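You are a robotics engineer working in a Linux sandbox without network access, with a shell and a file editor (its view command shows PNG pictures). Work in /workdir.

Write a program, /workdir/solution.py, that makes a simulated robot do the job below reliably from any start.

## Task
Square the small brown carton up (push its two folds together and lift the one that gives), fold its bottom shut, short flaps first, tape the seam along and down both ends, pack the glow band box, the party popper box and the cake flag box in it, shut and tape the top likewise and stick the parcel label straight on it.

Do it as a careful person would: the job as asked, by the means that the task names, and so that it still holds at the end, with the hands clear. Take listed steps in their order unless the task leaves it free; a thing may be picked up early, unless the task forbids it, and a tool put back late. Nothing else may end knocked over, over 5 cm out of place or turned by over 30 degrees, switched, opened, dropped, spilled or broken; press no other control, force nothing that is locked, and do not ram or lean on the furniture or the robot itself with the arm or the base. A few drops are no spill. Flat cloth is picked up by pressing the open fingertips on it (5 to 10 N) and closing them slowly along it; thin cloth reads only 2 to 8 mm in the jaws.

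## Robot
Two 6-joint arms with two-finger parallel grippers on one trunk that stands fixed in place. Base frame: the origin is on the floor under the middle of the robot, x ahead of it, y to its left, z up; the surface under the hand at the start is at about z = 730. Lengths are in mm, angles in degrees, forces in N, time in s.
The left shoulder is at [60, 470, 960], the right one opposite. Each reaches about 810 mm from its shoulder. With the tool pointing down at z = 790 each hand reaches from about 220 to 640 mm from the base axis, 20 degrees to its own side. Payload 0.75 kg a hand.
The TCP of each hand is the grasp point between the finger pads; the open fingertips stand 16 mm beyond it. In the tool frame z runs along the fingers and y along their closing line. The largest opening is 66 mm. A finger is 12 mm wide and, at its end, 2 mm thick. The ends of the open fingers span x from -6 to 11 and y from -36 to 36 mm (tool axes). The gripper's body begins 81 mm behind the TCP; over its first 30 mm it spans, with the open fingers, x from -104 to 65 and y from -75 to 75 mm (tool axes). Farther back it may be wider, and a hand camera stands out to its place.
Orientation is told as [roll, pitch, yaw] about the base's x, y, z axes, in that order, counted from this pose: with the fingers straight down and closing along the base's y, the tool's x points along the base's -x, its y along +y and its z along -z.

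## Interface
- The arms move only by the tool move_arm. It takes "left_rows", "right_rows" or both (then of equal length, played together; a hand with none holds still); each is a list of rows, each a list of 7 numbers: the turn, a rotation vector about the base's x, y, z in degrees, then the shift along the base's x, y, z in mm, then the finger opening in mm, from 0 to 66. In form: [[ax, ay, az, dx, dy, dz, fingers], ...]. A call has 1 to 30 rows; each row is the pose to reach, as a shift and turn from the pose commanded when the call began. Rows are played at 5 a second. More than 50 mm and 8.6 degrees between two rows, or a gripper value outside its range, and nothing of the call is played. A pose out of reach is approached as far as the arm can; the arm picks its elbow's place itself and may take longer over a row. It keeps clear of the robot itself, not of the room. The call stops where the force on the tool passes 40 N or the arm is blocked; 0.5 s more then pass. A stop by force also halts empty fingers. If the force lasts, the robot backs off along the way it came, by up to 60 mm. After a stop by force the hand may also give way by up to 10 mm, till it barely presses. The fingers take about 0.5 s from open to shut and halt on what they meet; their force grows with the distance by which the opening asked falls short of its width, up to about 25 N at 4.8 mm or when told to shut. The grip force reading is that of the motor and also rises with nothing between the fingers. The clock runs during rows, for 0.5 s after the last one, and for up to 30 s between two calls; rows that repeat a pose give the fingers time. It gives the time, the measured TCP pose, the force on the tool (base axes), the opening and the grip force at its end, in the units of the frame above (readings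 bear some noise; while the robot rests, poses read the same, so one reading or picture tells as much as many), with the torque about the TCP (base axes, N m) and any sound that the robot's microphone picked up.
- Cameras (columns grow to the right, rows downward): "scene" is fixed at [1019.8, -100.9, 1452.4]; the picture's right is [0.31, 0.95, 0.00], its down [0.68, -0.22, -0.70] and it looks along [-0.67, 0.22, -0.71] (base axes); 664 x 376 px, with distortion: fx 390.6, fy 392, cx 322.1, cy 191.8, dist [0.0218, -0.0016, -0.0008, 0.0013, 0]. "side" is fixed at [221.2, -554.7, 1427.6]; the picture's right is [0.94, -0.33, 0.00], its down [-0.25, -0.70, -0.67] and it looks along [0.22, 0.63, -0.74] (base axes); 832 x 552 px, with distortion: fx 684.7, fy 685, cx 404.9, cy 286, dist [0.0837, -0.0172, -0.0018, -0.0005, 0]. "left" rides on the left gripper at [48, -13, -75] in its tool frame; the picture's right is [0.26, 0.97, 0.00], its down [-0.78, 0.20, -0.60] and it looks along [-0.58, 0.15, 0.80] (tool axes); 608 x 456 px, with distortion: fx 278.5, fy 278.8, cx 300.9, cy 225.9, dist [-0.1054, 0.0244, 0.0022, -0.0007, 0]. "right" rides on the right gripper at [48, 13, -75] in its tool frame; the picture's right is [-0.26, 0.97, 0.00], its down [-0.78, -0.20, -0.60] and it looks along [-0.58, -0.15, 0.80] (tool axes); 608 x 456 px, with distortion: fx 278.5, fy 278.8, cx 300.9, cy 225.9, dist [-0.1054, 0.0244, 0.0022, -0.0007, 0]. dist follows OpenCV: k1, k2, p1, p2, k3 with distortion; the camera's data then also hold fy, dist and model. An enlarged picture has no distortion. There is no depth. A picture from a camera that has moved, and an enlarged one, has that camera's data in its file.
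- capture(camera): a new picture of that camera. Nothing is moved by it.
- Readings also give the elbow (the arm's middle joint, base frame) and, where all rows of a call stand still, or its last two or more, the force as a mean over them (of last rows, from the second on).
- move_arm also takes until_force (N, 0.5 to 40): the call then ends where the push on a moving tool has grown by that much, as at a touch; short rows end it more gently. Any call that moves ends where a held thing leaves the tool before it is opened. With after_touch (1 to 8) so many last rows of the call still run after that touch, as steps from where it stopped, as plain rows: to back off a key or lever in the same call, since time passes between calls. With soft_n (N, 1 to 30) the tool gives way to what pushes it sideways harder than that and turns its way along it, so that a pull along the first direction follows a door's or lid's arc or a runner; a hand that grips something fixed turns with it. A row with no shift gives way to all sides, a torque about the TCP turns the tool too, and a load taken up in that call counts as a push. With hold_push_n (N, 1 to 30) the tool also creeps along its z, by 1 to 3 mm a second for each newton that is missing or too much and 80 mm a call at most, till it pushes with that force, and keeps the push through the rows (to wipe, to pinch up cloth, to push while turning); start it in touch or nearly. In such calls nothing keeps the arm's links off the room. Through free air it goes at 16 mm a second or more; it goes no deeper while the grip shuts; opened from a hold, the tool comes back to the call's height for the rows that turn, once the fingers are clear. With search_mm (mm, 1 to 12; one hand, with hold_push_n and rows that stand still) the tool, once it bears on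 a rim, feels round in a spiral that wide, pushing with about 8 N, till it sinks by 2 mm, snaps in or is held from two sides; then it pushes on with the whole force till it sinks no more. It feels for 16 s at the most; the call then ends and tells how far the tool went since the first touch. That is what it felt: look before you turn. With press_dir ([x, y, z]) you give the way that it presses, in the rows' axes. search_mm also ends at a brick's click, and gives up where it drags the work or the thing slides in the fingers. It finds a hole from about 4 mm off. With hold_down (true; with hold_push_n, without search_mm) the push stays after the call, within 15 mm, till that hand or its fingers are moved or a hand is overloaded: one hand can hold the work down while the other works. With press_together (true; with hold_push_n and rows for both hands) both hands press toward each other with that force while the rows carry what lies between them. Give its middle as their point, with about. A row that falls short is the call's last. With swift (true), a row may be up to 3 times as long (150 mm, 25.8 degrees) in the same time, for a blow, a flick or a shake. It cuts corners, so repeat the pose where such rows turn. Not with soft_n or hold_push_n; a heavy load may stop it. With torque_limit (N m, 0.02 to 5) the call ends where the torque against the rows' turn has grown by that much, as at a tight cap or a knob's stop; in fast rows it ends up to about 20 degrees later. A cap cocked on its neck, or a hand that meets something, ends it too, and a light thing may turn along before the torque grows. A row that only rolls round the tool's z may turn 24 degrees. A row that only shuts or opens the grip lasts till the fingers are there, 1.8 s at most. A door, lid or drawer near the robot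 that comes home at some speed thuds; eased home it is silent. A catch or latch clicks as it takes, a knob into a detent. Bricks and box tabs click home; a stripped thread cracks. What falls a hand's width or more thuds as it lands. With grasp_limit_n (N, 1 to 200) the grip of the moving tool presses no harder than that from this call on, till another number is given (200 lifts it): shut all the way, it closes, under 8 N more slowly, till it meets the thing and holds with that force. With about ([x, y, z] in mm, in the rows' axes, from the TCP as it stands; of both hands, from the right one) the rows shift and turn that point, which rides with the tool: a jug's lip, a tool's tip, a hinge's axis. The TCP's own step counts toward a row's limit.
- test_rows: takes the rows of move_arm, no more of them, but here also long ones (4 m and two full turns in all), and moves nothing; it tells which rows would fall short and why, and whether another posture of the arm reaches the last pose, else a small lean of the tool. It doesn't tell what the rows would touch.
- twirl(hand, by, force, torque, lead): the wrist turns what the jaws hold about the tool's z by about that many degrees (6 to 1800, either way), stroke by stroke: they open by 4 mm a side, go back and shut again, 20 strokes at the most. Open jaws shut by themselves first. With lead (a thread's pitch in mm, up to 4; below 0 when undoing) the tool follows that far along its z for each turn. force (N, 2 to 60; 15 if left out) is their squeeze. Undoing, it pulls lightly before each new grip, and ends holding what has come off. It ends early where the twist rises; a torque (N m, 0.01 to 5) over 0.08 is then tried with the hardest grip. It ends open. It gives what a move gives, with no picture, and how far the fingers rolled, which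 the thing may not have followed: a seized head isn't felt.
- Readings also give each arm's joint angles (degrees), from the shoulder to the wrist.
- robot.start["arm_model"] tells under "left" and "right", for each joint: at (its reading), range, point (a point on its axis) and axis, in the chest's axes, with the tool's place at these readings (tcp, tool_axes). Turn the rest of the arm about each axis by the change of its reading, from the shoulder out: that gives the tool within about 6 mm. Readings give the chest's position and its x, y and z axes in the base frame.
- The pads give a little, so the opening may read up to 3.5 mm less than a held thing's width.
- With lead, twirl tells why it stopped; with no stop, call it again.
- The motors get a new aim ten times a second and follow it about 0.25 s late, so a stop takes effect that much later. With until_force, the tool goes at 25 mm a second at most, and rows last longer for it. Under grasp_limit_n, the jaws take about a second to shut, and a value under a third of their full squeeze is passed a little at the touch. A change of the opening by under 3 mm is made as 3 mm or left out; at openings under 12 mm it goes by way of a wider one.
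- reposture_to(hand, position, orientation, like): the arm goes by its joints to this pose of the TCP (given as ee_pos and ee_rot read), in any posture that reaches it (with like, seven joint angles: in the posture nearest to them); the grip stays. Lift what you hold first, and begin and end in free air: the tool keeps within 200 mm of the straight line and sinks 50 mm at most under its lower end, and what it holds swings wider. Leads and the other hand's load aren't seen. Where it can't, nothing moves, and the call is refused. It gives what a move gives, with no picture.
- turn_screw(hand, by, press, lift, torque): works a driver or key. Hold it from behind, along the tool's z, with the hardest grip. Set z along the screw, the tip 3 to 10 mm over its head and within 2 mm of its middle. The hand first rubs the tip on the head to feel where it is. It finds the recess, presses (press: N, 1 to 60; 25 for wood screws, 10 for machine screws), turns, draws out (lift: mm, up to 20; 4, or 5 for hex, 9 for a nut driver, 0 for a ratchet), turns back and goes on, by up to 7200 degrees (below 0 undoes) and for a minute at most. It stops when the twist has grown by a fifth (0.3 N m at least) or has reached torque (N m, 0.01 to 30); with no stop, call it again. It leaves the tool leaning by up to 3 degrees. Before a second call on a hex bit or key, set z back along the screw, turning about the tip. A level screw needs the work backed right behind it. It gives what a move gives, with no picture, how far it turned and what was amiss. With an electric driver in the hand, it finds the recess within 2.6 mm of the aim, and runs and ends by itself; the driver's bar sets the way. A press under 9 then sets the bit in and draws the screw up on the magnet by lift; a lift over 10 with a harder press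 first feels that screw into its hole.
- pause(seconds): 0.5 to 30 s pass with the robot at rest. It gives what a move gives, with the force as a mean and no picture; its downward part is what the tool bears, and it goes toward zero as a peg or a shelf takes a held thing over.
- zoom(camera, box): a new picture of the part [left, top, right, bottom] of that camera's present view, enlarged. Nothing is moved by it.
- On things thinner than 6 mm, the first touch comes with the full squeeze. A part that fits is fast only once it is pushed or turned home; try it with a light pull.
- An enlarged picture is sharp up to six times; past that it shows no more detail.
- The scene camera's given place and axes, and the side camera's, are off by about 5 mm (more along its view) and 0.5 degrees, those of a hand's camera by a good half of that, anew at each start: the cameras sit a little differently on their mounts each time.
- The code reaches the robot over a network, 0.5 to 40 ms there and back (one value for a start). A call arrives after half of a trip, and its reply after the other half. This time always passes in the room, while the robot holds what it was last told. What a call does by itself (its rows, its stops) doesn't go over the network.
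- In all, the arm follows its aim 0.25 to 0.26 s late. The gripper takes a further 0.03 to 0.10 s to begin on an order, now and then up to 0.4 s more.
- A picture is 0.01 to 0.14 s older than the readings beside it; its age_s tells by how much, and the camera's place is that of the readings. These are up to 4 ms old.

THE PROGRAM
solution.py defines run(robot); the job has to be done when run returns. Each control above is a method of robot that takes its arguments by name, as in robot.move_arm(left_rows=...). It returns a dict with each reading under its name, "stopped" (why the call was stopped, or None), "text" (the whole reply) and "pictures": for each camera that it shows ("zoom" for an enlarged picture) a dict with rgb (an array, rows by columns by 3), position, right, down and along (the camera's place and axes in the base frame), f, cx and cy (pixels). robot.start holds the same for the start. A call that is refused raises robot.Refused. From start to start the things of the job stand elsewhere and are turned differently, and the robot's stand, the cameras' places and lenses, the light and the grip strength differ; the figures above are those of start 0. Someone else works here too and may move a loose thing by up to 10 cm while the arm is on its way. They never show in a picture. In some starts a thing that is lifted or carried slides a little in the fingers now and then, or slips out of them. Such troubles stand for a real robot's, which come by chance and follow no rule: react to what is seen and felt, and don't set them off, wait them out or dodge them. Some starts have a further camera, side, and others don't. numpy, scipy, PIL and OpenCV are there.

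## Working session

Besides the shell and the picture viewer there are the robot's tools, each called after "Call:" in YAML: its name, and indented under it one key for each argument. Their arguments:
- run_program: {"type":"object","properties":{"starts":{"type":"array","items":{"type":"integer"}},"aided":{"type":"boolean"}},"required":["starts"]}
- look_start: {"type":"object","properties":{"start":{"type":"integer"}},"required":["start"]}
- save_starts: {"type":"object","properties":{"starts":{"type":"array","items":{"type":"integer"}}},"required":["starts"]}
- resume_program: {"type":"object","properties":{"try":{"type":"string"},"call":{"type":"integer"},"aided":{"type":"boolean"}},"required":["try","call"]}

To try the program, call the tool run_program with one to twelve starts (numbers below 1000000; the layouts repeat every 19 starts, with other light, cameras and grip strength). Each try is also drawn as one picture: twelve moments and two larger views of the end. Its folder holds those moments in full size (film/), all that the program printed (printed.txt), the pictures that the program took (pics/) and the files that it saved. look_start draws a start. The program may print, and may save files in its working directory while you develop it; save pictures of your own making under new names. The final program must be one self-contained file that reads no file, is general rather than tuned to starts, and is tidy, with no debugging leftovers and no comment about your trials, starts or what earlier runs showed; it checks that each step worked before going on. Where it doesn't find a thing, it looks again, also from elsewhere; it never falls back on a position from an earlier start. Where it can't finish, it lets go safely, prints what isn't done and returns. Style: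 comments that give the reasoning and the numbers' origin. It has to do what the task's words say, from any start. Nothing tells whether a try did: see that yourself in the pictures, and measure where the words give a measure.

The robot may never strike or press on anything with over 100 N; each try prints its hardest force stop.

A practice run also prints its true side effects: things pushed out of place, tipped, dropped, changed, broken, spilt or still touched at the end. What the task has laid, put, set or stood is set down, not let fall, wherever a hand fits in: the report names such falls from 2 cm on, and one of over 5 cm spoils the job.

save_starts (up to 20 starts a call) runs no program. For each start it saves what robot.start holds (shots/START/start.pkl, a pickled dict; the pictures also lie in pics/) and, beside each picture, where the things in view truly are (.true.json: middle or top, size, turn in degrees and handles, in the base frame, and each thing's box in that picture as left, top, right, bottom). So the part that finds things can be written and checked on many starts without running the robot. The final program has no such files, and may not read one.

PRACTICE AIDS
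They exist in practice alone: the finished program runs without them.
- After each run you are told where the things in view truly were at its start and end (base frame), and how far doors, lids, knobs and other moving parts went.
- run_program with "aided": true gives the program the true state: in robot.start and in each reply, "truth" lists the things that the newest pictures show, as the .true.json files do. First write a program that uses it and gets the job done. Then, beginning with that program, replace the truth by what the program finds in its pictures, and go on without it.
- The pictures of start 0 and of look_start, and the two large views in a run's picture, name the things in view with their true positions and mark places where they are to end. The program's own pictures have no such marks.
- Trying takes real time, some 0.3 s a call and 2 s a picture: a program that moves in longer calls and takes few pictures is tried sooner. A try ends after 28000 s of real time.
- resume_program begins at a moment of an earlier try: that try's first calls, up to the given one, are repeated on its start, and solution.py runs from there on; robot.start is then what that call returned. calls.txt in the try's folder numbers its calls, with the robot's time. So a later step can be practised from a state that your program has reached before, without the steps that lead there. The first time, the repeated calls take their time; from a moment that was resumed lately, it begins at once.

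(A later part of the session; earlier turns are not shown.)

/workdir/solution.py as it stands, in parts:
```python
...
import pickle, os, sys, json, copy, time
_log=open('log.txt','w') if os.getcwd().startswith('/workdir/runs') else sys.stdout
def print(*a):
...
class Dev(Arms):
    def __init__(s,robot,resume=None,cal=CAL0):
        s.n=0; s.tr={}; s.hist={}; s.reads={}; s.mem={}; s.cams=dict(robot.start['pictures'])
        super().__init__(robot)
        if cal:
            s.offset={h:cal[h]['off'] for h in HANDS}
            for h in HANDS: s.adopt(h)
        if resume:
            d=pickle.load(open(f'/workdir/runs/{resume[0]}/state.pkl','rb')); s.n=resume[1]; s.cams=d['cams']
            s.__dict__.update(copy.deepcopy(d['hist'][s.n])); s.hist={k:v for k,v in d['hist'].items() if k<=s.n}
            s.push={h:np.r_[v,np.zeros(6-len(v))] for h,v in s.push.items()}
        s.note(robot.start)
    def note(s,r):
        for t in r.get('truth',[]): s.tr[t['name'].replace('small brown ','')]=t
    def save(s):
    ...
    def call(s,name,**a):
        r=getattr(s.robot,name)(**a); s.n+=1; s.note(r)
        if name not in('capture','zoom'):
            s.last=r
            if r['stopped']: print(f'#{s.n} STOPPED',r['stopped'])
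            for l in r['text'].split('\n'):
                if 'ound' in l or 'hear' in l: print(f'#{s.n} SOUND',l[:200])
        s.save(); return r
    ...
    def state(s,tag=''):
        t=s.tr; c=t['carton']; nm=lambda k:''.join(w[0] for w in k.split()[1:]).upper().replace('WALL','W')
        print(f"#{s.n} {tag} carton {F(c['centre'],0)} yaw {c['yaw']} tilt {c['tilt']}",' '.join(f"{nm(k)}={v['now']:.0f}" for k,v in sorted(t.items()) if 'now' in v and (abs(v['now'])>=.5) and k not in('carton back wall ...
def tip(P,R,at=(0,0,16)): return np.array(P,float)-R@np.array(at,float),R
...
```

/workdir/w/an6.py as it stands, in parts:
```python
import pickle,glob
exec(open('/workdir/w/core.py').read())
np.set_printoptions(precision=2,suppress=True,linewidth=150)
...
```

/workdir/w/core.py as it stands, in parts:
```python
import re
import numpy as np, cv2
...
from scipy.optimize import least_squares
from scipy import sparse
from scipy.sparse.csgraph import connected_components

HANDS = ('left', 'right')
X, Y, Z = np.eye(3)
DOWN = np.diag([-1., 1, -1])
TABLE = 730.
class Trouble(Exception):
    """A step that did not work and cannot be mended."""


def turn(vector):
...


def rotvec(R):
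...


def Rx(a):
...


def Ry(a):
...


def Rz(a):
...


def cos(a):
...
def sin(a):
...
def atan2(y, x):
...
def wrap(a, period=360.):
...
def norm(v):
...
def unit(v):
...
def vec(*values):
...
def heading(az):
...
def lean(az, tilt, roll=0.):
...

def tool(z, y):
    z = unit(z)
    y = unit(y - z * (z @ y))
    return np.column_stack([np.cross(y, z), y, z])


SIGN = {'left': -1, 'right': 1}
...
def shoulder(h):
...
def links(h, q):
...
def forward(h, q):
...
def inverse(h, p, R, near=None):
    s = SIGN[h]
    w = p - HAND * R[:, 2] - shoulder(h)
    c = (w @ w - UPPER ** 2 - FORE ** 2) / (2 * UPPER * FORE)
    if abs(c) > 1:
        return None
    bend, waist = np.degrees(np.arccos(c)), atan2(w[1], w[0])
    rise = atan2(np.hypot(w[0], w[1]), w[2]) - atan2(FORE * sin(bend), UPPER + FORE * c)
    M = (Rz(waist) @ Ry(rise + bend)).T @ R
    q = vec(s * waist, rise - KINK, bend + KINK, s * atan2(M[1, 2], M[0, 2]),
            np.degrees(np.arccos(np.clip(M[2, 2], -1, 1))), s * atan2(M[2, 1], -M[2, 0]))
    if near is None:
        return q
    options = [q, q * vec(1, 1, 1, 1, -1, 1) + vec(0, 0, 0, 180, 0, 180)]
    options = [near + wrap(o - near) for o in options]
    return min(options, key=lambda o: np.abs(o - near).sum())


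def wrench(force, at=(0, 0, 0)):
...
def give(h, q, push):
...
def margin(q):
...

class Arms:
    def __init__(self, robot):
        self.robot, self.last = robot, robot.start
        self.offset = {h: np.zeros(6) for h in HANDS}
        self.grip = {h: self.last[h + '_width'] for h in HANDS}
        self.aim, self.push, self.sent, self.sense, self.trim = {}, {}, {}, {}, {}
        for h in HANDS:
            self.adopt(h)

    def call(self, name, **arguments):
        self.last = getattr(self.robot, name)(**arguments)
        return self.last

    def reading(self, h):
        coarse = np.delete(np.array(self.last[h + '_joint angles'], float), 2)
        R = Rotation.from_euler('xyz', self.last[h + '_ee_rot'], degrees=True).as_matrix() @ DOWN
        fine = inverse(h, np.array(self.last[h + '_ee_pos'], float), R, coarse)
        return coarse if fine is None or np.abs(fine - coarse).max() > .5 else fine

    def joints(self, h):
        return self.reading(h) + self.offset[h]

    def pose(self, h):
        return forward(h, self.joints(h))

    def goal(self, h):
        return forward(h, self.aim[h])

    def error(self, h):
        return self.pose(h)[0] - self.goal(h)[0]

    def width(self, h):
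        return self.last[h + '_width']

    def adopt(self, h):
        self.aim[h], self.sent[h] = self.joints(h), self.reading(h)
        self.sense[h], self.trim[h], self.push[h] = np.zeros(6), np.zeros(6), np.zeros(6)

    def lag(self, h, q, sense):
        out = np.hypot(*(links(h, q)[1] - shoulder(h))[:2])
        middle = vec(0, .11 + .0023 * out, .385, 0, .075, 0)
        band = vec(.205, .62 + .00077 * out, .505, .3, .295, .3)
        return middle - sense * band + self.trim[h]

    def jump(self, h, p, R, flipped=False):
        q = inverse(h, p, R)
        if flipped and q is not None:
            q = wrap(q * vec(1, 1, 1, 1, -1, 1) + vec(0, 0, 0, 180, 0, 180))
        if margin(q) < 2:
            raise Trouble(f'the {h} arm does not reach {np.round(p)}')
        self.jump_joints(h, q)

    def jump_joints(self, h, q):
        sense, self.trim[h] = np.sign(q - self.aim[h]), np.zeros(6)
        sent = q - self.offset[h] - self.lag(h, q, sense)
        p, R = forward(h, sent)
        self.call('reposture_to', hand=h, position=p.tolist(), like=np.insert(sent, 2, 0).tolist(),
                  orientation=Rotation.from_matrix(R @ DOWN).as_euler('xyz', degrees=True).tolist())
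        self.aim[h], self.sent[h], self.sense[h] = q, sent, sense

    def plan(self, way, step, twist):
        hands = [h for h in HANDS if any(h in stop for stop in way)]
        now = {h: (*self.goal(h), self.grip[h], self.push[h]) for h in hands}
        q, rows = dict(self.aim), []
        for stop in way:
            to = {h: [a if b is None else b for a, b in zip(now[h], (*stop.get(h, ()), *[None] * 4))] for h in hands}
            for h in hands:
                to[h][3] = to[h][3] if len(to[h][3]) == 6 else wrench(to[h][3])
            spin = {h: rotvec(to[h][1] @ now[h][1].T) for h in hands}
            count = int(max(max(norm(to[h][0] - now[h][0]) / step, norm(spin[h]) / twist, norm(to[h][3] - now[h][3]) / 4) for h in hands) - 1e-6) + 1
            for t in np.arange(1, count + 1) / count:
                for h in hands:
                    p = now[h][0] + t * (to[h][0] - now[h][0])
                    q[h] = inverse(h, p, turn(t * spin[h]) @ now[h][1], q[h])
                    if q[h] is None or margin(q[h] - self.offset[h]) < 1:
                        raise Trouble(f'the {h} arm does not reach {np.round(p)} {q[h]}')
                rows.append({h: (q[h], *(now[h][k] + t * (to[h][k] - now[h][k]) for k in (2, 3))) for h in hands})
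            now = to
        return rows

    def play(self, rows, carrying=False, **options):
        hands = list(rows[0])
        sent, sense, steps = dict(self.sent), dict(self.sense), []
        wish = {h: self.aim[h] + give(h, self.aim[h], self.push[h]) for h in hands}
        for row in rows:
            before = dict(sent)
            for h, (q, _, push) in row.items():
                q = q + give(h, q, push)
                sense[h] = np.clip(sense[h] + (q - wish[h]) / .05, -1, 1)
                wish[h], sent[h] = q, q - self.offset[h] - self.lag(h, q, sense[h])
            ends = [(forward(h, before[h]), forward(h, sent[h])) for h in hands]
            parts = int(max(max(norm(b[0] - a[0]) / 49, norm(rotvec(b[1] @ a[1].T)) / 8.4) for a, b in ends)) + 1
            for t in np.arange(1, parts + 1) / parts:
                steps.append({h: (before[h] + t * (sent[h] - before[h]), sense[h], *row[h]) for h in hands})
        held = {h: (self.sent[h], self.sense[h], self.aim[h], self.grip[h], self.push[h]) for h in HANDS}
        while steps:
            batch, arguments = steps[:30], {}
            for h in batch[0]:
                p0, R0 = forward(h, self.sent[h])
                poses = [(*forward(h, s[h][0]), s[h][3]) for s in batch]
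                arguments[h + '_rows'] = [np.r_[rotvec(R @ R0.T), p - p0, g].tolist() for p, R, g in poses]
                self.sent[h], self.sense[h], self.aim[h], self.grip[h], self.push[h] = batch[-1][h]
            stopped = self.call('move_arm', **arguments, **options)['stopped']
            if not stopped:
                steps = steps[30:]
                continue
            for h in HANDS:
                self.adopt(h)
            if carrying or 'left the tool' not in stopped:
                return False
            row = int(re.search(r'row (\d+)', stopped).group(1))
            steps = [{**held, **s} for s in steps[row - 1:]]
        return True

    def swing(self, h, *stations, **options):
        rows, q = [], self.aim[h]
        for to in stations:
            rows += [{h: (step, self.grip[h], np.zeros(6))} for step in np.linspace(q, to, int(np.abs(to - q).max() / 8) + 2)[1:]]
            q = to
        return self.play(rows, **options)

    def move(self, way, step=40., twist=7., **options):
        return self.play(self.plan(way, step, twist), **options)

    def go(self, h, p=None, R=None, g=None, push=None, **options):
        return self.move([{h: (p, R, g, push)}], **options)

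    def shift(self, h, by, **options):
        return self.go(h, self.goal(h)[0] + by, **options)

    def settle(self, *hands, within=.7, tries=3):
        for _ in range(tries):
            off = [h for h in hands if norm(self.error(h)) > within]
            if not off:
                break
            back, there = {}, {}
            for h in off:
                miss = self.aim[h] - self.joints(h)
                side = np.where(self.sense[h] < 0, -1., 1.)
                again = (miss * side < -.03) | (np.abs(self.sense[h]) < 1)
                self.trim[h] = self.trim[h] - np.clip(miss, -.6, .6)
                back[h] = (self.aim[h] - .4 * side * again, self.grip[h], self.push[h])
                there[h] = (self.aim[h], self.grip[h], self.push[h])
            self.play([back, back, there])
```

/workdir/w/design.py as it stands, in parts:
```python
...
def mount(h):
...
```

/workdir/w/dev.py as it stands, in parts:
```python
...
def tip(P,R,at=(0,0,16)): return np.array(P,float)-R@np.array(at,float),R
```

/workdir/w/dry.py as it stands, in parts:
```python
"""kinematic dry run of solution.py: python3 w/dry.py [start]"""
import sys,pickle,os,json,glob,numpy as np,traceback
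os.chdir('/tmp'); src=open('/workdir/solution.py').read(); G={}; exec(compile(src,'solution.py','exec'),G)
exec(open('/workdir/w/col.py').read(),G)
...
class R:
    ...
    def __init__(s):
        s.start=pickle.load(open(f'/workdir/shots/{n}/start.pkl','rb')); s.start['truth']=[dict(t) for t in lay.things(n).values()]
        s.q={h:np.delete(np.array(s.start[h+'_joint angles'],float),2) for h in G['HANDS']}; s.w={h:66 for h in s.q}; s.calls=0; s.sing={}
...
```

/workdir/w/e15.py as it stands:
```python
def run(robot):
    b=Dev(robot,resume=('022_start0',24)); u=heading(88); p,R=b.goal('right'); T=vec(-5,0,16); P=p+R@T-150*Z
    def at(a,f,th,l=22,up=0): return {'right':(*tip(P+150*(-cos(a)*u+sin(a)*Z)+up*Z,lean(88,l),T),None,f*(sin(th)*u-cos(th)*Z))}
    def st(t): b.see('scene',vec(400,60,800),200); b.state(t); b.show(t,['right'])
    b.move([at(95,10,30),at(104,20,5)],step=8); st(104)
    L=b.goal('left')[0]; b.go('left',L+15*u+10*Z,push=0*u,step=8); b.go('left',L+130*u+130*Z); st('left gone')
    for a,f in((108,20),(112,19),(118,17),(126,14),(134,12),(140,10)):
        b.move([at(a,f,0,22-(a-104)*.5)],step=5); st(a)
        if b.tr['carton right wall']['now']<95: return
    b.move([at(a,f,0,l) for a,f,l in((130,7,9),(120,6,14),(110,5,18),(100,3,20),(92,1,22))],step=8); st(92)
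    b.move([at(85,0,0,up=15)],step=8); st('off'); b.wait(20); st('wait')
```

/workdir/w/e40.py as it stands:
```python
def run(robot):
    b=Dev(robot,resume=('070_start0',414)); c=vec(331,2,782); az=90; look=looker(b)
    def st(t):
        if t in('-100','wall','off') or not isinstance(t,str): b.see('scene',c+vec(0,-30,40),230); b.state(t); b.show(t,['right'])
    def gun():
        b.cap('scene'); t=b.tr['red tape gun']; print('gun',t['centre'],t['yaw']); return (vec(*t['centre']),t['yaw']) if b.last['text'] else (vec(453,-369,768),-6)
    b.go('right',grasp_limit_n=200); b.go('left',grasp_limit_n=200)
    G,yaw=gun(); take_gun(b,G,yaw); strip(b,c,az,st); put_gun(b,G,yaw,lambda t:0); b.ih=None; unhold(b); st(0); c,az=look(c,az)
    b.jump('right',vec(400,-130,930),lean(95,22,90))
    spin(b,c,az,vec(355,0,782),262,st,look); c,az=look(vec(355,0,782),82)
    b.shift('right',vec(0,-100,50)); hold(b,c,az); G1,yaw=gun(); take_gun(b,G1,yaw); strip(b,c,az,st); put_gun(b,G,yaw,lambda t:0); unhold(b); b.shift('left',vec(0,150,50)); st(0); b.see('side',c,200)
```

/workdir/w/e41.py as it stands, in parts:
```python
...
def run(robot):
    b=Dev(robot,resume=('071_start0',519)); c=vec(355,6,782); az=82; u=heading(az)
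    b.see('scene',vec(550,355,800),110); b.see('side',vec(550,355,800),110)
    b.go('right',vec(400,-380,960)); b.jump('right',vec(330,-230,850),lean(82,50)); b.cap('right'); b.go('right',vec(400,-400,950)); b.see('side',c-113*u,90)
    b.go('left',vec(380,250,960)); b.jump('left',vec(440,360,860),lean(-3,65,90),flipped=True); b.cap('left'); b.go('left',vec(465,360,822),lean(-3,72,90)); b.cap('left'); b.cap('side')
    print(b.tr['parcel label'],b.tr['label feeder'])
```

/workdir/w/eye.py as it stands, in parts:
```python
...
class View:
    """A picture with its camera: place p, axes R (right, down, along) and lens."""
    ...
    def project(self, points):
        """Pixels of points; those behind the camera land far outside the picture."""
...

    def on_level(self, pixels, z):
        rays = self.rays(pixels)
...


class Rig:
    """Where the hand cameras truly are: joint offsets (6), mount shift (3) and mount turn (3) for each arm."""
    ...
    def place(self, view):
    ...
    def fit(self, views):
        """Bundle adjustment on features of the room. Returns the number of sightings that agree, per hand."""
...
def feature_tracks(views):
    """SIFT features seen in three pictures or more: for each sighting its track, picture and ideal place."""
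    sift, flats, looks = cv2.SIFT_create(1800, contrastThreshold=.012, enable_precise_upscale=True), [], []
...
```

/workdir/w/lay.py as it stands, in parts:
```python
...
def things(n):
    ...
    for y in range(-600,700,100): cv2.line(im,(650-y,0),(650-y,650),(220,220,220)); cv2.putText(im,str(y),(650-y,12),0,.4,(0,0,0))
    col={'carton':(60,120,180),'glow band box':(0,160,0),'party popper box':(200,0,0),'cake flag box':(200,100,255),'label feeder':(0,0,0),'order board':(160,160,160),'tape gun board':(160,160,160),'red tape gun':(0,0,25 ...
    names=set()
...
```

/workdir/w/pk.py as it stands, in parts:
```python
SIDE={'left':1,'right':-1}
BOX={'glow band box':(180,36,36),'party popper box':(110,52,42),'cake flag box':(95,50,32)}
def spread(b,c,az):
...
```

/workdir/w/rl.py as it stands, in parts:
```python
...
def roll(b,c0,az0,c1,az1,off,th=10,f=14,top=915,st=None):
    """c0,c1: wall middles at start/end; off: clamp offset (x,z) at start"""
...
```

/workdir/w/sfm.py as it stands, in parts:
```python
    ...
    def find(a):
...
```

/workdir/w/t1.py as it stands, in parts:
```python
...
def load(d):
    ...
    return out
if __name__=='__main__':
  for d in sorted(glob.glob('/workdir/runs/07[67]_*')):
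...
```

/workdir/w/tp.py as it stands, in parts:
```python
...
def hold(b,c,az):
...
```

```bash
cd /workdir; mkdir -p old; cp w/core.py old/core_v1.py; python3 - <<'E'
s=open('/workdir/w/core.py').read()
s=s.replace('''    """A step that did not work and cannot be mended."""
''','''    """A step did not work."""


class Stopped(Trouble):
    """The robot ended a move early."""


class Dropped(Trouble):
    """What a hand carried has left it."""
''')
s=s.replace('''def tool(z, y):''','''def tip(place, R, at=(0, 0, 16)):
    """The TCP pose that brings the point `at` of the tool to a place."""
    return place - R @ vec(*at), R


def tool(z, y):''')
s=s.replace('''    options = [q, q * vec(1, 1, 1, 1, -1, 1) + vec(0, 0, 0, 180, 0, 180)]
    options = [near + wrap(o - near) for o in options]
    return min(options, key=lambda o: np.abs(o - near).sum())
''','''    return min((near + wrap(o - near) for o in (q, flip(q))), key=lambda o: np.abs(o - near).sum())


def flip(q):
    """The same tool pose with the wrist bent the other way."""
    return wrap(q * vec(1, 1, 1, 1, -1, 1) + vec(0, 0, 0, 180, 0, 180))


def solve(h, p, R, flipped=False):
    q = inverse(h, p, R)
    return flip(q) if flipped and q is not None else q
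''')
a=s.index('class Arms:')
s=s[:a]+'''class Arms:
    def __init__(self, robot):
        self.robot, self.last = robot, robot.start
        self.offset = {h: np.zeros(6) for h in HANDS}
        self.friction = {h: np.ones(6) for h in HANDS}
        self.sag = {h: np.zeros(6) for h in HANDS}
        self.grip = {h: self.last[h + '_width'] for h in HANDS}
        self.load = dict.fromkeys(HANDS)
        self.aim, self.push, self.sent, self.sense, self.trim = {}, {}, {}, {}, {}
        self.heard = ''
        for h in HANDS:
            self.adopt(h)

    def call(self, name, **arguments):
        try:
            self.last = getattr(self.robot, name)(**arguments)
        except self.robot.Refused as refusal:
            raise Trouble(f'the robot refused a move: {refusal}')
        self.heard += self.last['text']
        return self.last['stopped']

    def reading(self, h):
        coarse = np.delete(np.array(self.last[h + '_joint angles'], float), 2)
        R = Rotation.from_euler('xyz', self.last[h + '_ee_rot'], degrees=True).as_matrix() @ DOWN
        fine = inverse(h, np.array(self.last[h + '_ee_pos'], float), R, coarse)
        return coarse if fine is None or np.abs(fine - coarse).max() > .5 else fine

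    def joints(self, h):
        return self.reading(h) + self.offset[h]

    def pose(self, h):
        return forward(h, self.joints(h))

    def goal(self, h):
        return forward(h, self.aim[h])

    def error(self, h):
        return self.pose(h)[0] - self.goal(h)[0]

    def width(self, h):
        return self.last[h + '_width']

    def adopt(self, h):
        self.aim[h], self.sent[h] = self.joints(h), self.reading(h)
        self.sense[h], self.trim[h], self.push[h] = np.zeros(6), np.zeros(6), np.zeros(6)

    def correct(self, h, offset):
        self.aim[h], self.offset[h] = self.aim[h] + offset - self.offset[h], offset

    def lag(self, h, q, sense):
        out = np.hypot(*(links(h, q)[1] - shoulder(h))[:2])
        middle = vec(0, .11 + .0023 * out, .385, 0, .075, 0) + self.sag[h]
        band = vec(.205, .62 + .00077 * out, .505, .3, .295, .3) * self.friction[h]
        return middle - sense * band + self.trim[h]

    def gauge(self):
        home, lags, model = dict(self.aim), [], []
        for side in (1, -1):
            self.play([{h: (home[h] + side * t, self.grip[h], np.zeros(6)) for h in HANDS}
                       for t in (-1, -.5, 0, .5, 1, 1.3, 1.5, 1.5)])
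            lags.append({h: self.reading(h) - self.sent[h] for h in HANDS})
            model.append({h: self.lag(h, self.aim[h], side) for h in HANDS})
        for h in HANDS:
            self.friction[h] *= np.clip((lags[1][h] - lags[0][h]) / (model[1][h] - model[0][h]), .4, 2)
            self.sag[h] += np.clip((lags[0][h] + lags[1][h] - model[0][h] - model[1][h]) / 2, -.4, .4)

    def jump(self, h, q):
        sense, self.trim[h] = np.sign(q - self.aim[h]), np.zeros(6)
        sent = q - self.offset[h] - self.lag(h, q, sense)
        p, R = forward(h, sent)
        stopped = self.call('reposture_to', hand=h, position=p.tolist(), like=np.insert(sent, 2, 0).tolist(),
                            orientation=Rotation.from_matrix(R @ DOWN).as_euler('xyz', degrees=True).tolist())
        self.aim[h], self.sent[h], self.sense[h] = q, sent, sense
        if stopped or np.abs(self.joints(h) - q).max() > 6:
            self.adopt(h)
            raise Stopped(f'the {h} arm did not take its posture')

    def plan(self, way, step, twist):
        hands = [h for h in HANDS if any(h in stop for stop in way)]
        now = {h: (*self.goal(h), self.grip[h], self.push[h]) for h in hands}
        q, rows = dict(self.aim), []
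        for stop in way:
            to = {h: [a if b is None else b for a, b in zip(now[h], (*stop.get(h, ()), *[None] * 4))] for h in hands}
            for h in hands:
                to[h][3] = to[h][3] if len(to[h][3]) == 6 else wrench(to[h][3])
            spin = {h: rotvec(to[h][1] @ now[h][1].T) for h in hands}
            count = int(max(max(norm(to[h][0] - now[h][0]) / step, norm(spin[h]) / twist,
                                norm(to[h][3] - now[h][3]) / 4) for h in hands) - 1e-6) + 1
            for t in np.arange(1, count + 1) / count:
                for h in hands:
                    p = now[h][0] + t * (to[h][0] - now[h][0])
                    q[h] = inverse(h, p, turn(t * spin[h]) @ now[h][1], q[h])
                    if q[h] is None or margin(q[h] - self.offset[h]) < 1:
                        raise Trouble(f'the {h} arm does not reach {np.round(p)}')
                rows.append({h: (q[h], *(now[h][k] + t * (to[h][k] - now[h][k]) for k in (2, 3))) for h in hands})
            now = to
        return rows

    def play(self, rows, **options):
        hands = list(rows[0])
        sent, sense, steps = dict(self.sent), dict(self.sense), []
        wish = {h: self.aim[h] + give(h, self.aim[h], self.push[h]) for h in hands}
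        for row in rows:
            before = dict(sent)
            for h, (q, _, push) in row.items():
                q = q + give(h, q, push)
                sense[h] = np.clip(sense[h] + (q - wish[h]) / .05, -1, 1)
                wish[h], sent[h] = q, q - self.offset[h] - self.lag(h, q, sense[h])
            ends = [(forward(h, before[h]), forward(h, sent[h])) for h in hands]
            parts = int(max(max(norm(b[0] - a[0]) / 48, norm(rotvec(b[1] @ a[1].T)) / 8.3) for a, b in ends)) + 1
            for t in np.arange(1, parts + 1) / parts:
                steps.append({h: (before[h] + t * (sent[h] - before[h]), sense[h], *row[h]) for h in hands})
        held = {h: (self.sent[h], self.sense[h], self.aim[h], self.grip[h], self.push[h]) for h in HANDS}
        for _ in range(len(steps) // 30 + 6):
            batch, arguments = steps[:30], {}
            for h in batch[0]:
                p0, R0 = forward(h, self.sent[h])
                poses = [(*forward(h, s[h][0]), s[h][3]) for s in batch]
                arguments[h + '_rows'] = [np.r_[rotvec(R @ R0.T), p - p0, np.clip(g, 0, 66)].tolist() for p, R, g in poses]
            stopped = self.call('move_arm', **arguments, **options)
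            if stopped:
                for h in HANDS:
                    self.adopt(h)
                if 'left the tool' not in stopped:
                    raise Stopped(stopped)
                if any(self.load[h] is not None and self.width(h) < 8 for h in HANDS):
                    raise Dropped(stopped)
                row = re.search(r'row (\\d+)', stopped)
                steps = [{**held, **s} for s in steps[min(int(row.group(1)) if row else 1, len(steps)) - 1:]]
                continue
            for h in batch[0]:
                self.sent[h], self.sense[h], self.aim[h], self.grip[h], self.push[h] = batch[-1][h]
            steps = steps[30:]
            if not steps:
                return
        raise Stopped('the move was ended again and again')

    def move(self, way, step=40., twist=7., **options):
        self.play(self.plan(way, step, twist), **options)

    def go(self, h, p=None, R=None, g=None, push=None, **options):
        self.move([{h: (p, R, g, push)}], **options)

    def shift(self, h, by, **options):
        self.go(h, self.goal(h)[0] + by, **options)

    def settle(self, *hands, within=.7, tries=2):
        for _ in range(tries):
            back, there = {}, {}
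            for h in hands:
                if within < norm(self.error(h)) < 8:
                    miss = self.aim[h] - self.joints(h)
                    side = np.where(self.sense[h] < 0, -1., 1.)
                    again = (miss * side < -.03) | (np.abs(self.sense[h]) < 1)
                    self.trim[h] = self.trim[h] - np.clip(miss, -.6, .6)
                    back[h] = (self.aim[h] - .4 * side * again, self.grip[h], self.push[h])
                    there[h] = (self.aim[h], self.grip[h], self.push[h])
            if back:
                self.play([back, back, there])
'''
open('/workdir/w/core.py','w').write(s)
E
cat > w/room.py <<'E'


# ---------------------------------------------------------------- shapes

class Block:
    """A box: its middle, axes and size."""

    def __init__(self, centre, R, size):
        self.centre, self.R, self.half = vec(*centre), R, vec(*size) / 2

    @property
    def yaw(self):
        return atan2(self.R[1, 0], self.R[0, 0])

    def part(self, centre, size):
        return Block(self.centre + self.R @ centre, self.R, size)


class Carton:
    """The carton as twelve plates. Its long walls run along u, which points left; v points away from the robot.

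    shear is the angle between its walls (2 when flat), upper holds the angles of the left, far, right and near
    flap of the end that is up (or that faces the robot while it lies), and lower is that of the other end's flaps."""

    def __init__(self, place, az, lying=False, shear=90., upper=(0, 0, 0, 0), lower=0.):
        self.place, self.az, self.lying = vec(*place[:2]), az, lying
        self.shear, self.upper, self.lower = shear, vec(*upper), lower
        self.u, self.v = heading(az), heading(az - 90)
        self.c = vec(*self.place, TABLE + (3.5 + 75 * sin(shear) if lying else 52 if lower else 126))

    def but(self, **changes):
        names = 'place', 'az', 'lying', 'shear', 'upper', 'lower'
        return Carton(**{**{name: getattr(self, name) for name in names}, **changes})

    def blocks(self):
        """Inside it measures 220 x 150 x 101; the card is 3.5 thick and the flaps are 76 long."""
        R, x, y = Rz(self.az - 90) @ Ry(-90 * self.lying), 75 * sin(self.shear), 75 * cos(self.shear)
        corners = np.array([(-x, 110 + y, 0), (x, 110 - y, 0), (x, -110 - y, 0), (-x, y - 110, 0)]) @ R.T
        up, plates = R[:, 2], []
        for k, (a, b) in enumerate(zip(corners, np.roll(corners, -1, 0))):
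            along, length, hinge = unit(b - a), norm(b - a), (46.2, 50.3)[k % 2]
            out = np.cross(up, along)
            middle = self.c + (a + b) / 2 + 1.75 * out
            plates.append(Block(middle, np.column_stack([along, out, up]), (length, 3.5, 101)))
            for end, angle in ((up, self.upper[k]), (-up, self.lower)):
                reach = cos(angle) * end - sin(angle) * out
                axes = np.column_stack([along, np.cross(reach, along), reach])
                plates.append(Block(middle + hinge * end + 38 * reach, axes, (length - 4, 3.5, 76)))
        return plates


def lattice(xs, ys, zs, radius):
    return [(x, y, z, radius) for x in xs for y in ys for z in zs]


# The gripper's body as balls in the tool's axes: rail, both cameras with their brackets, wrist.
BODY = np.array(lattice((-13, 13), np.linspace(-61, 61, 7), [-84], 16) + lattice((-66, -88), (-7, 7), (-101, -119), 16)
                + lattice([60], (-10, 10), [-95], 12) + [(38, 0, -95, 14), (-40, 0, -115, 14)]
                + lattice([0], [0], (-120, -150, -180, -200), 36), float)
FINGER = np.array([ball for z, wide, thick in ((12, 3, 3), (0, 6, 4), (-15, 9, 6), (-32, 12, 9), (-52, 16, 10))
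                   for ball in lattice((1 - wide, 1 + wide), [thick], [z], thick)], float)


def moved(balls, p, R):
    return np.c_[p + balls[:, :3] @ R.T, balls[:, 3]]


def arm_balls(h, q, opening=None, load=None):
    """An arm as balls (x, y, z, radius); without an opening the fingers are left out."""
    elbow, wrist, p, R = links(h, q)
    hand = [BODY] + [(FINGER + vec(0, opening / 2, 0, 0)) * vec(1, s, 1, 1) for s in (-1, 1) if opening is not None]
    hand = np.vstack(hand if load is None else hand + [load])
    return np.vstack([moved(hand, p, R), np.c_[np.linspace(elbow, wrist, 9), np.full(9, 38)]])


def gaps(balls, blocks):
    """For each block its distance from the nearest ball."""
    balls = balls.reshape(-1, 4)
    beyond = np.array([np.abs((balls[:, :3] - b.centre) @ b.R) - b.half for b in blocks])
    return (np.linalg.norm(np.maximum(beyond, 0), axis=2) + np.minimum(beyond.max(2), 0) - balls[:, 3]).min(1)


def apart(a, b):
    return float((cdist(a[:, :3], b[:, :3]) - a[:, 3:] - b[:, 3]).min())


def comfort(h, q):
    """The room left in the joints, in mm or thereabouts. With the wrist over 585 from the shoulder, the
    elbow's friction alone reads as a force of 40 N and stops the arm."""
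    return -200. if q is None else min(3 * (margin(q) - 5), 585 - norm(links(h, q)[1] - shoulder(h)))


class Traveller(Arms):
    """Arms that find their way between the things of the room."""

    # A high posture on the arm's own side, where the wrist can bend over.
    HUB = vec(20, 0, 115, 0, 30, 0)

    def __init__(self, robot):
        super().__init__(robot)
        self.room = {'table': [Block((500, 0, TABLE - 50), np.eye(3), (1000, 2000, 100))],
                     'stand': [Block((40, 0, 800), np.eye(3), (300, 1240, 66))],
                     'back of the bench': [Block((800, 0, 860), np.eye(3), (300, 1000, 280))]}

    def blocks(self, *without):
        return [block for name, blocks in self.room.items() if name not in without for block in blocks]

    def balls(self, h, q):
        return arm_balls(h, q, self.grip[h] if self.load[h] is not None else 66, self.load[h])

    def ease(self, way, flipped=(), without=('table', 'carton'), blocks=None, fingers=True):
        """The least room that the stops of a way leave, toward things, each other and the joints' limits."""
        least, blocks = 99., self.blocks(*without) if blocks is None else blocks
        for stop in way:
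            bodies = []
            for h, (p, R, opening, *_) in stop.items():
                q = solve(h, p, R, h in flipped)
                least = min(least, comfort(h, q))
                if q is not None:
                    bodies.append(arm_balls(h, q, opening if fingers else None))
            if bodies:
                least = min(least, gaps(np.vstack(bodies), blocks).min(), apart(*bodies) if len(bodies) > 1 else 99)
        return least

    def route(self, h, goal, other, pace):
        """Joint postures from here to the goal that keep 20 mm off all things, or as far off as the ends do."""
        start, blocks = self.aim[h], self.blocks()
        ends = [self.balls(h, q) for q in (start, goal)]
        wanted = np.minimum(gaps(np.array(ends), blocks), 20) - 1.5
        wanted_other = min(20, *(apart(end, other) for end in ends)) - 1.5

        def raised(q, by):
            p, R = forward(h, q)
            return inverse(h, p + by, R, q)

        def detours():
            yield []
            hub = np.r_[self.HUB[:3], (start[3:] + goal[3:]) / 2]
            for by in (50 * Z, 110 * Z, 110 * Z - 60 * SIGN[h] * Y, 180 * Z - 60 * SIGN[h] * Y):
                first, last = raised(start, by), raised(goal, by)
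                yield from ([first], [last], [first, last], [first, hub, last])
            chance = np.random.default_rng(0)
            for _ in range(150):
                yield [q + chance.normal(0, 1, 6) * vec(12, 12, 15, 15, 8, 20) for q in (start, (start + goal) / 2, goal)]

        for stations in detours():
            if all(margin(q) > 5 and q[4] * goal[4] > 0 and comfort(h, q) > 0 for q in stations):
                path = [start]
                for q in stations + [goal]:
                    path += list(np.linspace(path[-1], q, int(np.abs(q - path[-1]).max() / pace) + 2)[1:])
                fine = np.array([self.balls(h, (a + b) / 2) for a, b in zip(path, path[1:])] + [self.balls(h, q) for q in path])
                if (gaps(fine, blocks) > wanted).all() and apart(fine.reshape(-1, 4), other) > wanted_other:
                    return np.array(path)
        return None

    def travel(self, goals, openings=None):
        """Bring one arm or both to joint postures."""
        bent = [h for h in goals if goals[h][4] * self.aim[h][4] < 0]
        if bent:
            hubs = {h: np.r_[self.HUB[:3], goals[h][3], 30 * np.sign(self.aim[h][4]), goals[h][5]] for h in bent}
            self.travel(hubs)
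            for h in bent:
                self.jump(h, hubs[h] * vec(1, 1, 1, 1, -1, 1))
        for tries_left in (2, 1, 0):
            try:
                return self.play(self.journey(goals, {**self.grip, **(openings or {})}))
            except Stopped:
                if not tries_left:
                    raise

    def journey(self, goals, openings):
        pace = 7 if all(self.load[h] is None for h in goals) else 5
        for order in itertools.permutations(goals):
            at, paths = dict(self.aim), {}
            for h in order:
                paths[h] = self.route(h, goals[h], self.balls(OTHER[h], at[OTHER[h]]), pace)
                at[h] = goals[h]
            if all(path is not None for path in paths.values()):
                break
        else:
            raise Trouble('there is no free way for the arms')
        for h in goals:
            self.trim[h] = np.zeros(6)
        lengths = [len(paths[h]) for h in order]
        for delay in (0, lengths[0] // 2, lengths[0]):
            rows = [{h: paths[h][np.clip(k - delay * n, 0, lengths[n] - 1)] for n, h in enumerate(order)}
                    for k in range(1, max(lengths[0], lengths[-1] + delay) + 1)]
            if len(order) == 1 or all(apart(*(self.balls(h, q) for h, q in row.items())) > 20 for row in rows):
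                break
        return [{h: (q, openings[h] if 2 * k >= len(rows) else self.grip[h], np.zeros(6)) for h, q in row.items()}
                for k, row in enumerate(rows, 1)]

    def approach(self, stop, flipped=()):
        """Travel to a stop of a way."""
        goals = {h: solve(h, *stop[h][:2], h in flipped) for h in stop}
        for h, q in goals.items():
            if q is None or margin(q - self.offset[h]) < 2:
                raise Trouble(f'the {h} arm does not reach {np.round(stop[h][0])}')
        self.travel(goals, {h: stop[h][2] for h in stop})
E
sed -i "s/^import re$/import itertools\nimport re/; s/^from scipy import sparse/from scipy import sparse\nfrom scipy.spatial.distance import cdist/; s/^HANDS = ('left', 'right')/HANDS = ('left', 'right')\nOTHER = {'left': 'right', 'right': 'left'}/" w/core.py; head -16 w/core.py; grep -h -i -E "sound|hear" runs/064_start0/log.txt runs/071_start0/log.txt | head -20; grep -h STOPPED runs/*/log.txt | cut -d' ' -f3- | sed 's/[0-9]\+/N/g' | sort | uniq -c | sort -rn | cut -c1-260 | head
```

```text
import itertools
import re
import numpy as np, cv2
from scipy.spatial.transform import Rotation
from scipy.optimize import least_squares
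from scipy import sparse
from scipy.spatial.distance import cdist
from scipy.sparse.csgraph import connected_components

HANDS = ('left', 'right')
OTHER = {'left': 'right', 'right': 'left'}
X, Y, Z = np.eye(3)
DOWN = np.diag([-1., 1, -1])
TABLE = 730.


#214 SOUND heard: rip
#216 SOUND heard: rip
#218 SOUND heard: rip
#220 SOUND heard: rip
#227 SOUND heard: rip
#229 SOUND heard: snap
#434 SOUND heard: rip
#435 SOUND heard: rip, snap
#499 SOUND heard: rip
#500 SOUND heard: rip, rip, rip, rip
#503 SOUND heard: rip
#504 SOUND heard: rip, snap, rip
#506 SOUND heard: snap
     10 stopped in row N (right hand): the force on the tool passed its limit at N N (the readings are from after the stop); the commanded pose is now the measured one
      6 stopped in row N (left hand): the force on the tool passed its limit at N N (the readings are from after the stop); the commanded pose is now the measured one
      3 stopped in row N (right hand): the held thing left the tool; the commanded pose is now the measured one
      3 stopped in row N (left hand): the arm was blocked; the commanded pose is now the measured one
      1 stopped in row N (left hand): the held thing left the tool; the commanded pose is now the measured one
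```

```bash
cd /workdir; python3 - <<'E'
s=open('/workdir/w/core.py').read()
s=s.replace("self.heard = ''","self.heard = []").replace("self.heard += self.last['text']","self.heard += ' '.join(re.findall(r'heard: (.*)', self.last['text'])).replace(',', ' ').split()")
s=s.replace("OTHER = {","SIDE = {'left': 1, 'right': -1}\nOTHER = {")
open('/workdir/w/core.py','w').write(s)
E
cat > w/job.py <<'E'


# ---------------------------------------------------------------- looking

BOXES = {'glow band box': (180, 36, 36), 'party popper box': (110, 52, 42), 'cake flag box': (95, 50, 32)}
TOUR = [(-11, -25, 115, 22, 78, -130), (-12, -13, 135, 91, 60, -125), (-13, -9, 126, 76, 57, -33),
        (30, 10, 110, 35, 55, -45), (32, 23, 64, 12, 81, -111), (5, 5, 100, 0, 72, 0), (48, 0, 95, -12, 62, -20),
        (74, -8, 100, -33, 72, -4), (68, -15, 130, -89, 41, 41), (47, 24, 59, -10, 83, 91),
        (75, -12, 119, -42, 83, 116), (43, 39, 64, -22, 106, 98), (40, 15, 100, -5, 50, 60)]


class Watcher(Traveller):
    """Arms that look at things with their hand cameras."""

    def __init__(self, robot):
        super().__init__(robot)
        self.rig, self.things, self.carton = None, {}, None

    def picture(self, h):
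        view = View(h, self.robot.capture(camera=h)['pictures'][h], {k: self.reading(k) for k in HANDS})
        if self.rig:
            self.rig.place(view)
            other, elbow = OTHER[h], links(OTHER[h], self.joints(OTHER[h]))[0]
            view.hide(arm_balls(other, self.joints(other), self.width(other), self.load[other]))
            view.hide(np.c_[np.linspace(shoulder(other), elbow, 9), np.full(9, 45)])
        return view

    def calibrate(self):
        self.room['unseen'] = [Block((500, 0, TABLE + 50), np.eye(3), (1000, 2000, 100))]
        views = []
        for q in TOUR:
            self.travel(dict.fromkeys(HANDS, vec(*q)), dict.fromkeys(HANDS, 66))
            if not views:
                for h in HANDS:
                    self.jump(h, self.aim[h] + 1)
            views += [self.picture(h) for h in HANDS]
        self.rig = Rig(views[:2])
        if min(self.rig.fit(views).values()) < 300:
            raise Trouble('the hand cameras could not be calibrated')
        for h in HANDS:
            self.correct(h, self.rig.error[h][:6])
        self.travel(dict.fromkeys(HANDS, vec(30, 10, 100, 20, 55, -45)))
        self.gauge()
        for name, thing in find_things(views).items():
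            self.note(name, thing)
        del self.room['unseen']

    def note(self, name, thing):
        self.things[name] = thing
        self.room[name] = thing.blocks()
        if name == 'carton':
            self.carton = thing

    def station(self, h, target, distance, bearing, slope):
        """A pose whose camera sees the target clear of the fingers, from that bearing and that far off the
        vertical. What is out of reach is looked at from nearer to the robot."""
        for nearer in range(0, 200, 20):
            for turned in (0, 15, -15, 30, -30):
                offset = distance * (sin(slope) * heading(bearing + turned) + cos(slope) * Z) - nearer * unit(vec(1, 0, .3))
                bearing_, slope_ = atan2(offset[1], offset[0]), np.degrees(np.arccos(offset[2] / norm(offset)))
                R = lean(bearing_ + 180, slope_ - 21) if slope > 30 else \
                    turn(np.cross(Z, unit(offset)) * 57.3 - np.cross(Z, heading(bearing + turned)) * 21) @ lean(bearing + turned + 180, 0)
                stop = (target + offset - R @ self.rig.mount[h][0], R, 66)
                q = solve(h, *stop[:2])
                if comfort(h, q) > 12 and q[4] > 15 and self.ease([{h: stop}], without=()) > 25:
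                    return stop
        raise Trouble(f'the {h} hand finds no place to look from')

    def watch(self, stations):
        self.approach(stations)
        self.play([{h: (self.aim[h], 66, np.zeros(6)) for h in stations}])
        return [self.picture(h) for h in stations]

    def see_carton(self, hands=HANDS, steep=False, **expected):
        guess, views = self.carton.but(**expected), []
        self.note('carton', guess)
        target = vec(*guess.place, guess.c[2] + 10)
        for bearing, slope in [(20, 31)] * steep + [(25, 48), (-25, 48), (0, 35)]:
            views += self.watch({h: self.station(h, target, 420, 90 * SIDE[h] + bearing, slope) for h in hands})
            carton = fit_carton(views, guess) if len(views) > 1 else None
            if carton:
                self.note('carton', carton)
                return views
        raise Trouble('the carton is not to be seen as it should be')

    def see(self, name, h, bearing):
        guess, views = self.things[name], []
        for distance, turned, slope in ((300, 0, 21), (380, 40, 30), (380, -40, 30)):
            views += self.watch({h: self.station(h, guess.centre, distance, bearing + turned, slope)})
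            thing = fit_thing(name, views, guess)
            if thing:
                self.note(name, thing)
                return thing
        raise Trouble(f'the {name} is not to be seen')

    def still_there(self, name, h):
        return stays(name, self.picture(h), self.things[name])


# ---------------------------------------------------------------- the job

# Where the carton stands for folding, taping and packing: both hands reach all round it there.
SPOT = vec(350, 0, 0)


def drag_stop(carton, height):
    """Open fingertips of both hands over the flat carton, which is 9 and 13 mm high there."""
    c = vec(*carton.place, TABLE + height)
    return {'left': (*tip(c + 135 * carton.u + 9 * Z, lean(carton.az + 180, 0)), 50),
            'right': (*tip(c - 115 * carton.u + 13 * Z, lean(carton.az, 0)), 50)}


class Squaring:
    """The hands' poses while the carton is pushed open from its present shear and slides to the right."""

    CORNER = (-5, 0, 16)

    def __init__(self, carton, slide):
        self.carton, self.slide, self.level = carton, slide, dict.fromkeys(HANDS, 0.)

    def fold(self, shear):
        """The left fold, which stays on the table."""
        carton = self.carton
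        gone = np.diff(np.interp([carton.shear, shear], [15, 75], [0, self.slide]))[0]
        return vec(*carton.place, TABLE) + (110 + 75 * cos(carton.shear) - gone) * carton.u

    def notch(self, shear):
        return self.fold(shear) - (220 + 150 * cos(shear)) * self.carton.u + 150 * sin(shear) * Z

    def squeeze(self, shear, force=0., gap=-2., left_up=1., right_up=2.1):
        u, az, slant = self.carton.u, self.carton.az, min(shear, 45)
        tilt = np.interp(shear, [45, 100], [20, 60])
        left = self.fold(shear) + (gap + 3.5 * sin(shear)) * u + (12 * sin(tilt) + left_up + self.level['left']) * Z
        right = self.notch(shear) - gap * u + (right_up + self.level['right']) * Z
        return {'left': (*tip(left, lean(az + 180, tilt), self.CORNER), 50, -force * cos(slant) * u),
                'right': (*tip(right, lean(az, 22), self.CORNER), 50, force * (cos(slant) * u - sin(slant) * Z))}

    def press(self, shear, force, slant=0., up=0.):
        u = self.carton.u
        place = self.notch(shear) + 2 * u + (2.1 + up + self.level['right']) * Z
        R = lean(self.carton.az, np.interp(shear, [104, 140], [22, 4]))
        return {'right': (*tip(place, R, self.CORNER), 50, force * (sin(slant) * u - cos(slant) * Z))}

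    def result(self):
        return self.carton.but(place=self.fold(90) - 110 * self.carton.u, shear=90.)


def clamp_stop(c, az, rolled, hold, gap, force=0., up=0.):
    """Flat fingertips against both ends of the carton, which has been rolled away from the robot by that angle."""
    M, stop = Rz(az - 90) @ Ry(rolled), {}
    for h, s in SIDE.items():
        place = c + M @ vec(hold[0], s * (113.7 + gap), hold[1]) + up * Z
        stop[h] = (*tip(place, M @ Ry(-45) @ lean(-90 * s, 80), (-4, 0, 16)), 50, -s * force * heading(az))
    return stop


def flap_hand(h, az, tilt, folded, far=False):
    """A hand that leans in over an end of the carton, turned with a long flap: the way out across that flap,
    the tool's axes, and the side of the finger that is outside."""
    out = heading(az - 90) * (1 if far else -1)
    R = turn(np.cross(out, Z) * folded) @ lean(az + 90 + 90 * SIDE[h], tilt)
    return out, R, np.sign(R[:, 1] @ out)


def hold_stop(carton, up=0., force=0., tilt=20.):
    """The left hand's open fingertips on both long flaps, one on each side of the seam."""
    return {'left': (*tip(carton.c + 80 * carton.u + (52 + up) * Z, lean(carton.az + 180, tilt), (7, 0, 16)), 66, -force * Z)}


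def gun_grasp(gun, raised=0.):
    """The upright tool on the gun's handle, which has been raised by that angle about the gun's nose."""
    nose = gun.centre + gun.R @ vec(150, -18, -29)
    return nose + gun.R @ Ry(raised) @ vec(-206, 0, 24), gun.R @ DOWN @ Rz(180)


def gun_stop(held, roller, az, slope, force=(0, 0, 0)):
    """The tool pose that puts the gun's roller at a place, bound for az, with the handle raised by slope."""
    ahead = heading(az)
    x, y = -cos(slope) * ahead - sin(slope) * Z, cos(slope) * Z - sin(slope) * ahead
    R = np.column_stack([x, y, np.cross(x, y)]) @ held.R.T
    p = roller - R @ held.at(Gun.ROLLER)
    return {'right': (p, R, 0, wrench(vec(*force), roller - p) + wrench(3.5 * Z, R @ held.at(Gun.WEIGHT)))}


def label_stop(edge, az, grasp, along=0., up=0., opening=30, pitch=15., back=0.):
    """The left fingertips by the label's free edge; the label runs toward az. grasp holds the hand's heading
    from that direction and its roll. The pads pitch about the label's cross axis only, as its edge can't twist."""
    R = turn(heading(az + 90) * pitch) @ lean(az + grasp[0], 90, grasp[1])
    return {'left': (*tip(edge + along * heading(az) + up * Z - back * heading(az + grasp[0]), R), opening)}


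def dab_stop(place, up, force=0.):
    return {'right': (*tip(place + up * Z, lean(90, 20), (7, 0, 16)), 0, -force * Z)}


class Packer(Watcher):
    PEEL = ((4, 4), (-20, 10), (-60, 20), (-110, 40), (-110, 90))
    LAY = ((27, 90), (27, 60), (27, 45), (22, 35), (17, 22), (15, 10), (14, 4))
    # For each box: the hand, its place in the carton (along u and v), the tool's tilt toward the robot and
    # toward the hand's own side, and how far its middle lies ahead of the TCP.
    PACKING = {'glow band box': ('right', 0, 44, 20, 10, 0), 'party popper box': ('left', 53, -23, -10, 4, -28),
               'cake flag box': ('left', -60, -23, -10, 20, 30)}

    def __init__(self, robot):
        super().__init__(robot)
        self.gun_home = self.held_gun = None

    def steps(self):
        return [('looking round', self.calibrate), ('squaring the carton', self.square),
                ('standing it bottom up', self.stand_up),
                ('folding the short bottom flaps', self.fold_short), ('shutting the bottom', self.shut),
                ('taping the bottom', self.tape_half), ('turning it round', self.turn_round),
                ('taping the rest of the bottom', self.tape_half), ('turning it over', self.turn_over),
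                ('spreading the top flaps', self.spread),
                *((f'packing the {name}', lambda name=name: self.pack(name)) for name in BOXES),
                ('folding the short top flaps', self.fold_short), ('shutting the top', self.shut),
                ('taping the top', self.tape_half), ('turning it round', self.turn_round),
                ('taping the rest of the top', self.tape_half), ('sticking the label on', self.label)]

    # ------------------------------------------------------------ squaring

    def squaring_room(self, plan):
        carton, done = plan.carton, plan.result()
        way = [plan.squeeze(carton.shear, gap=16)] + [plan.squeeze(a) for a in (20, 45, 60, 75, 90) if a > carton.shear]
        rim = np.array(lattice((-127, 0, 127), (-185, -90, 90, 185), [0], 0), float)
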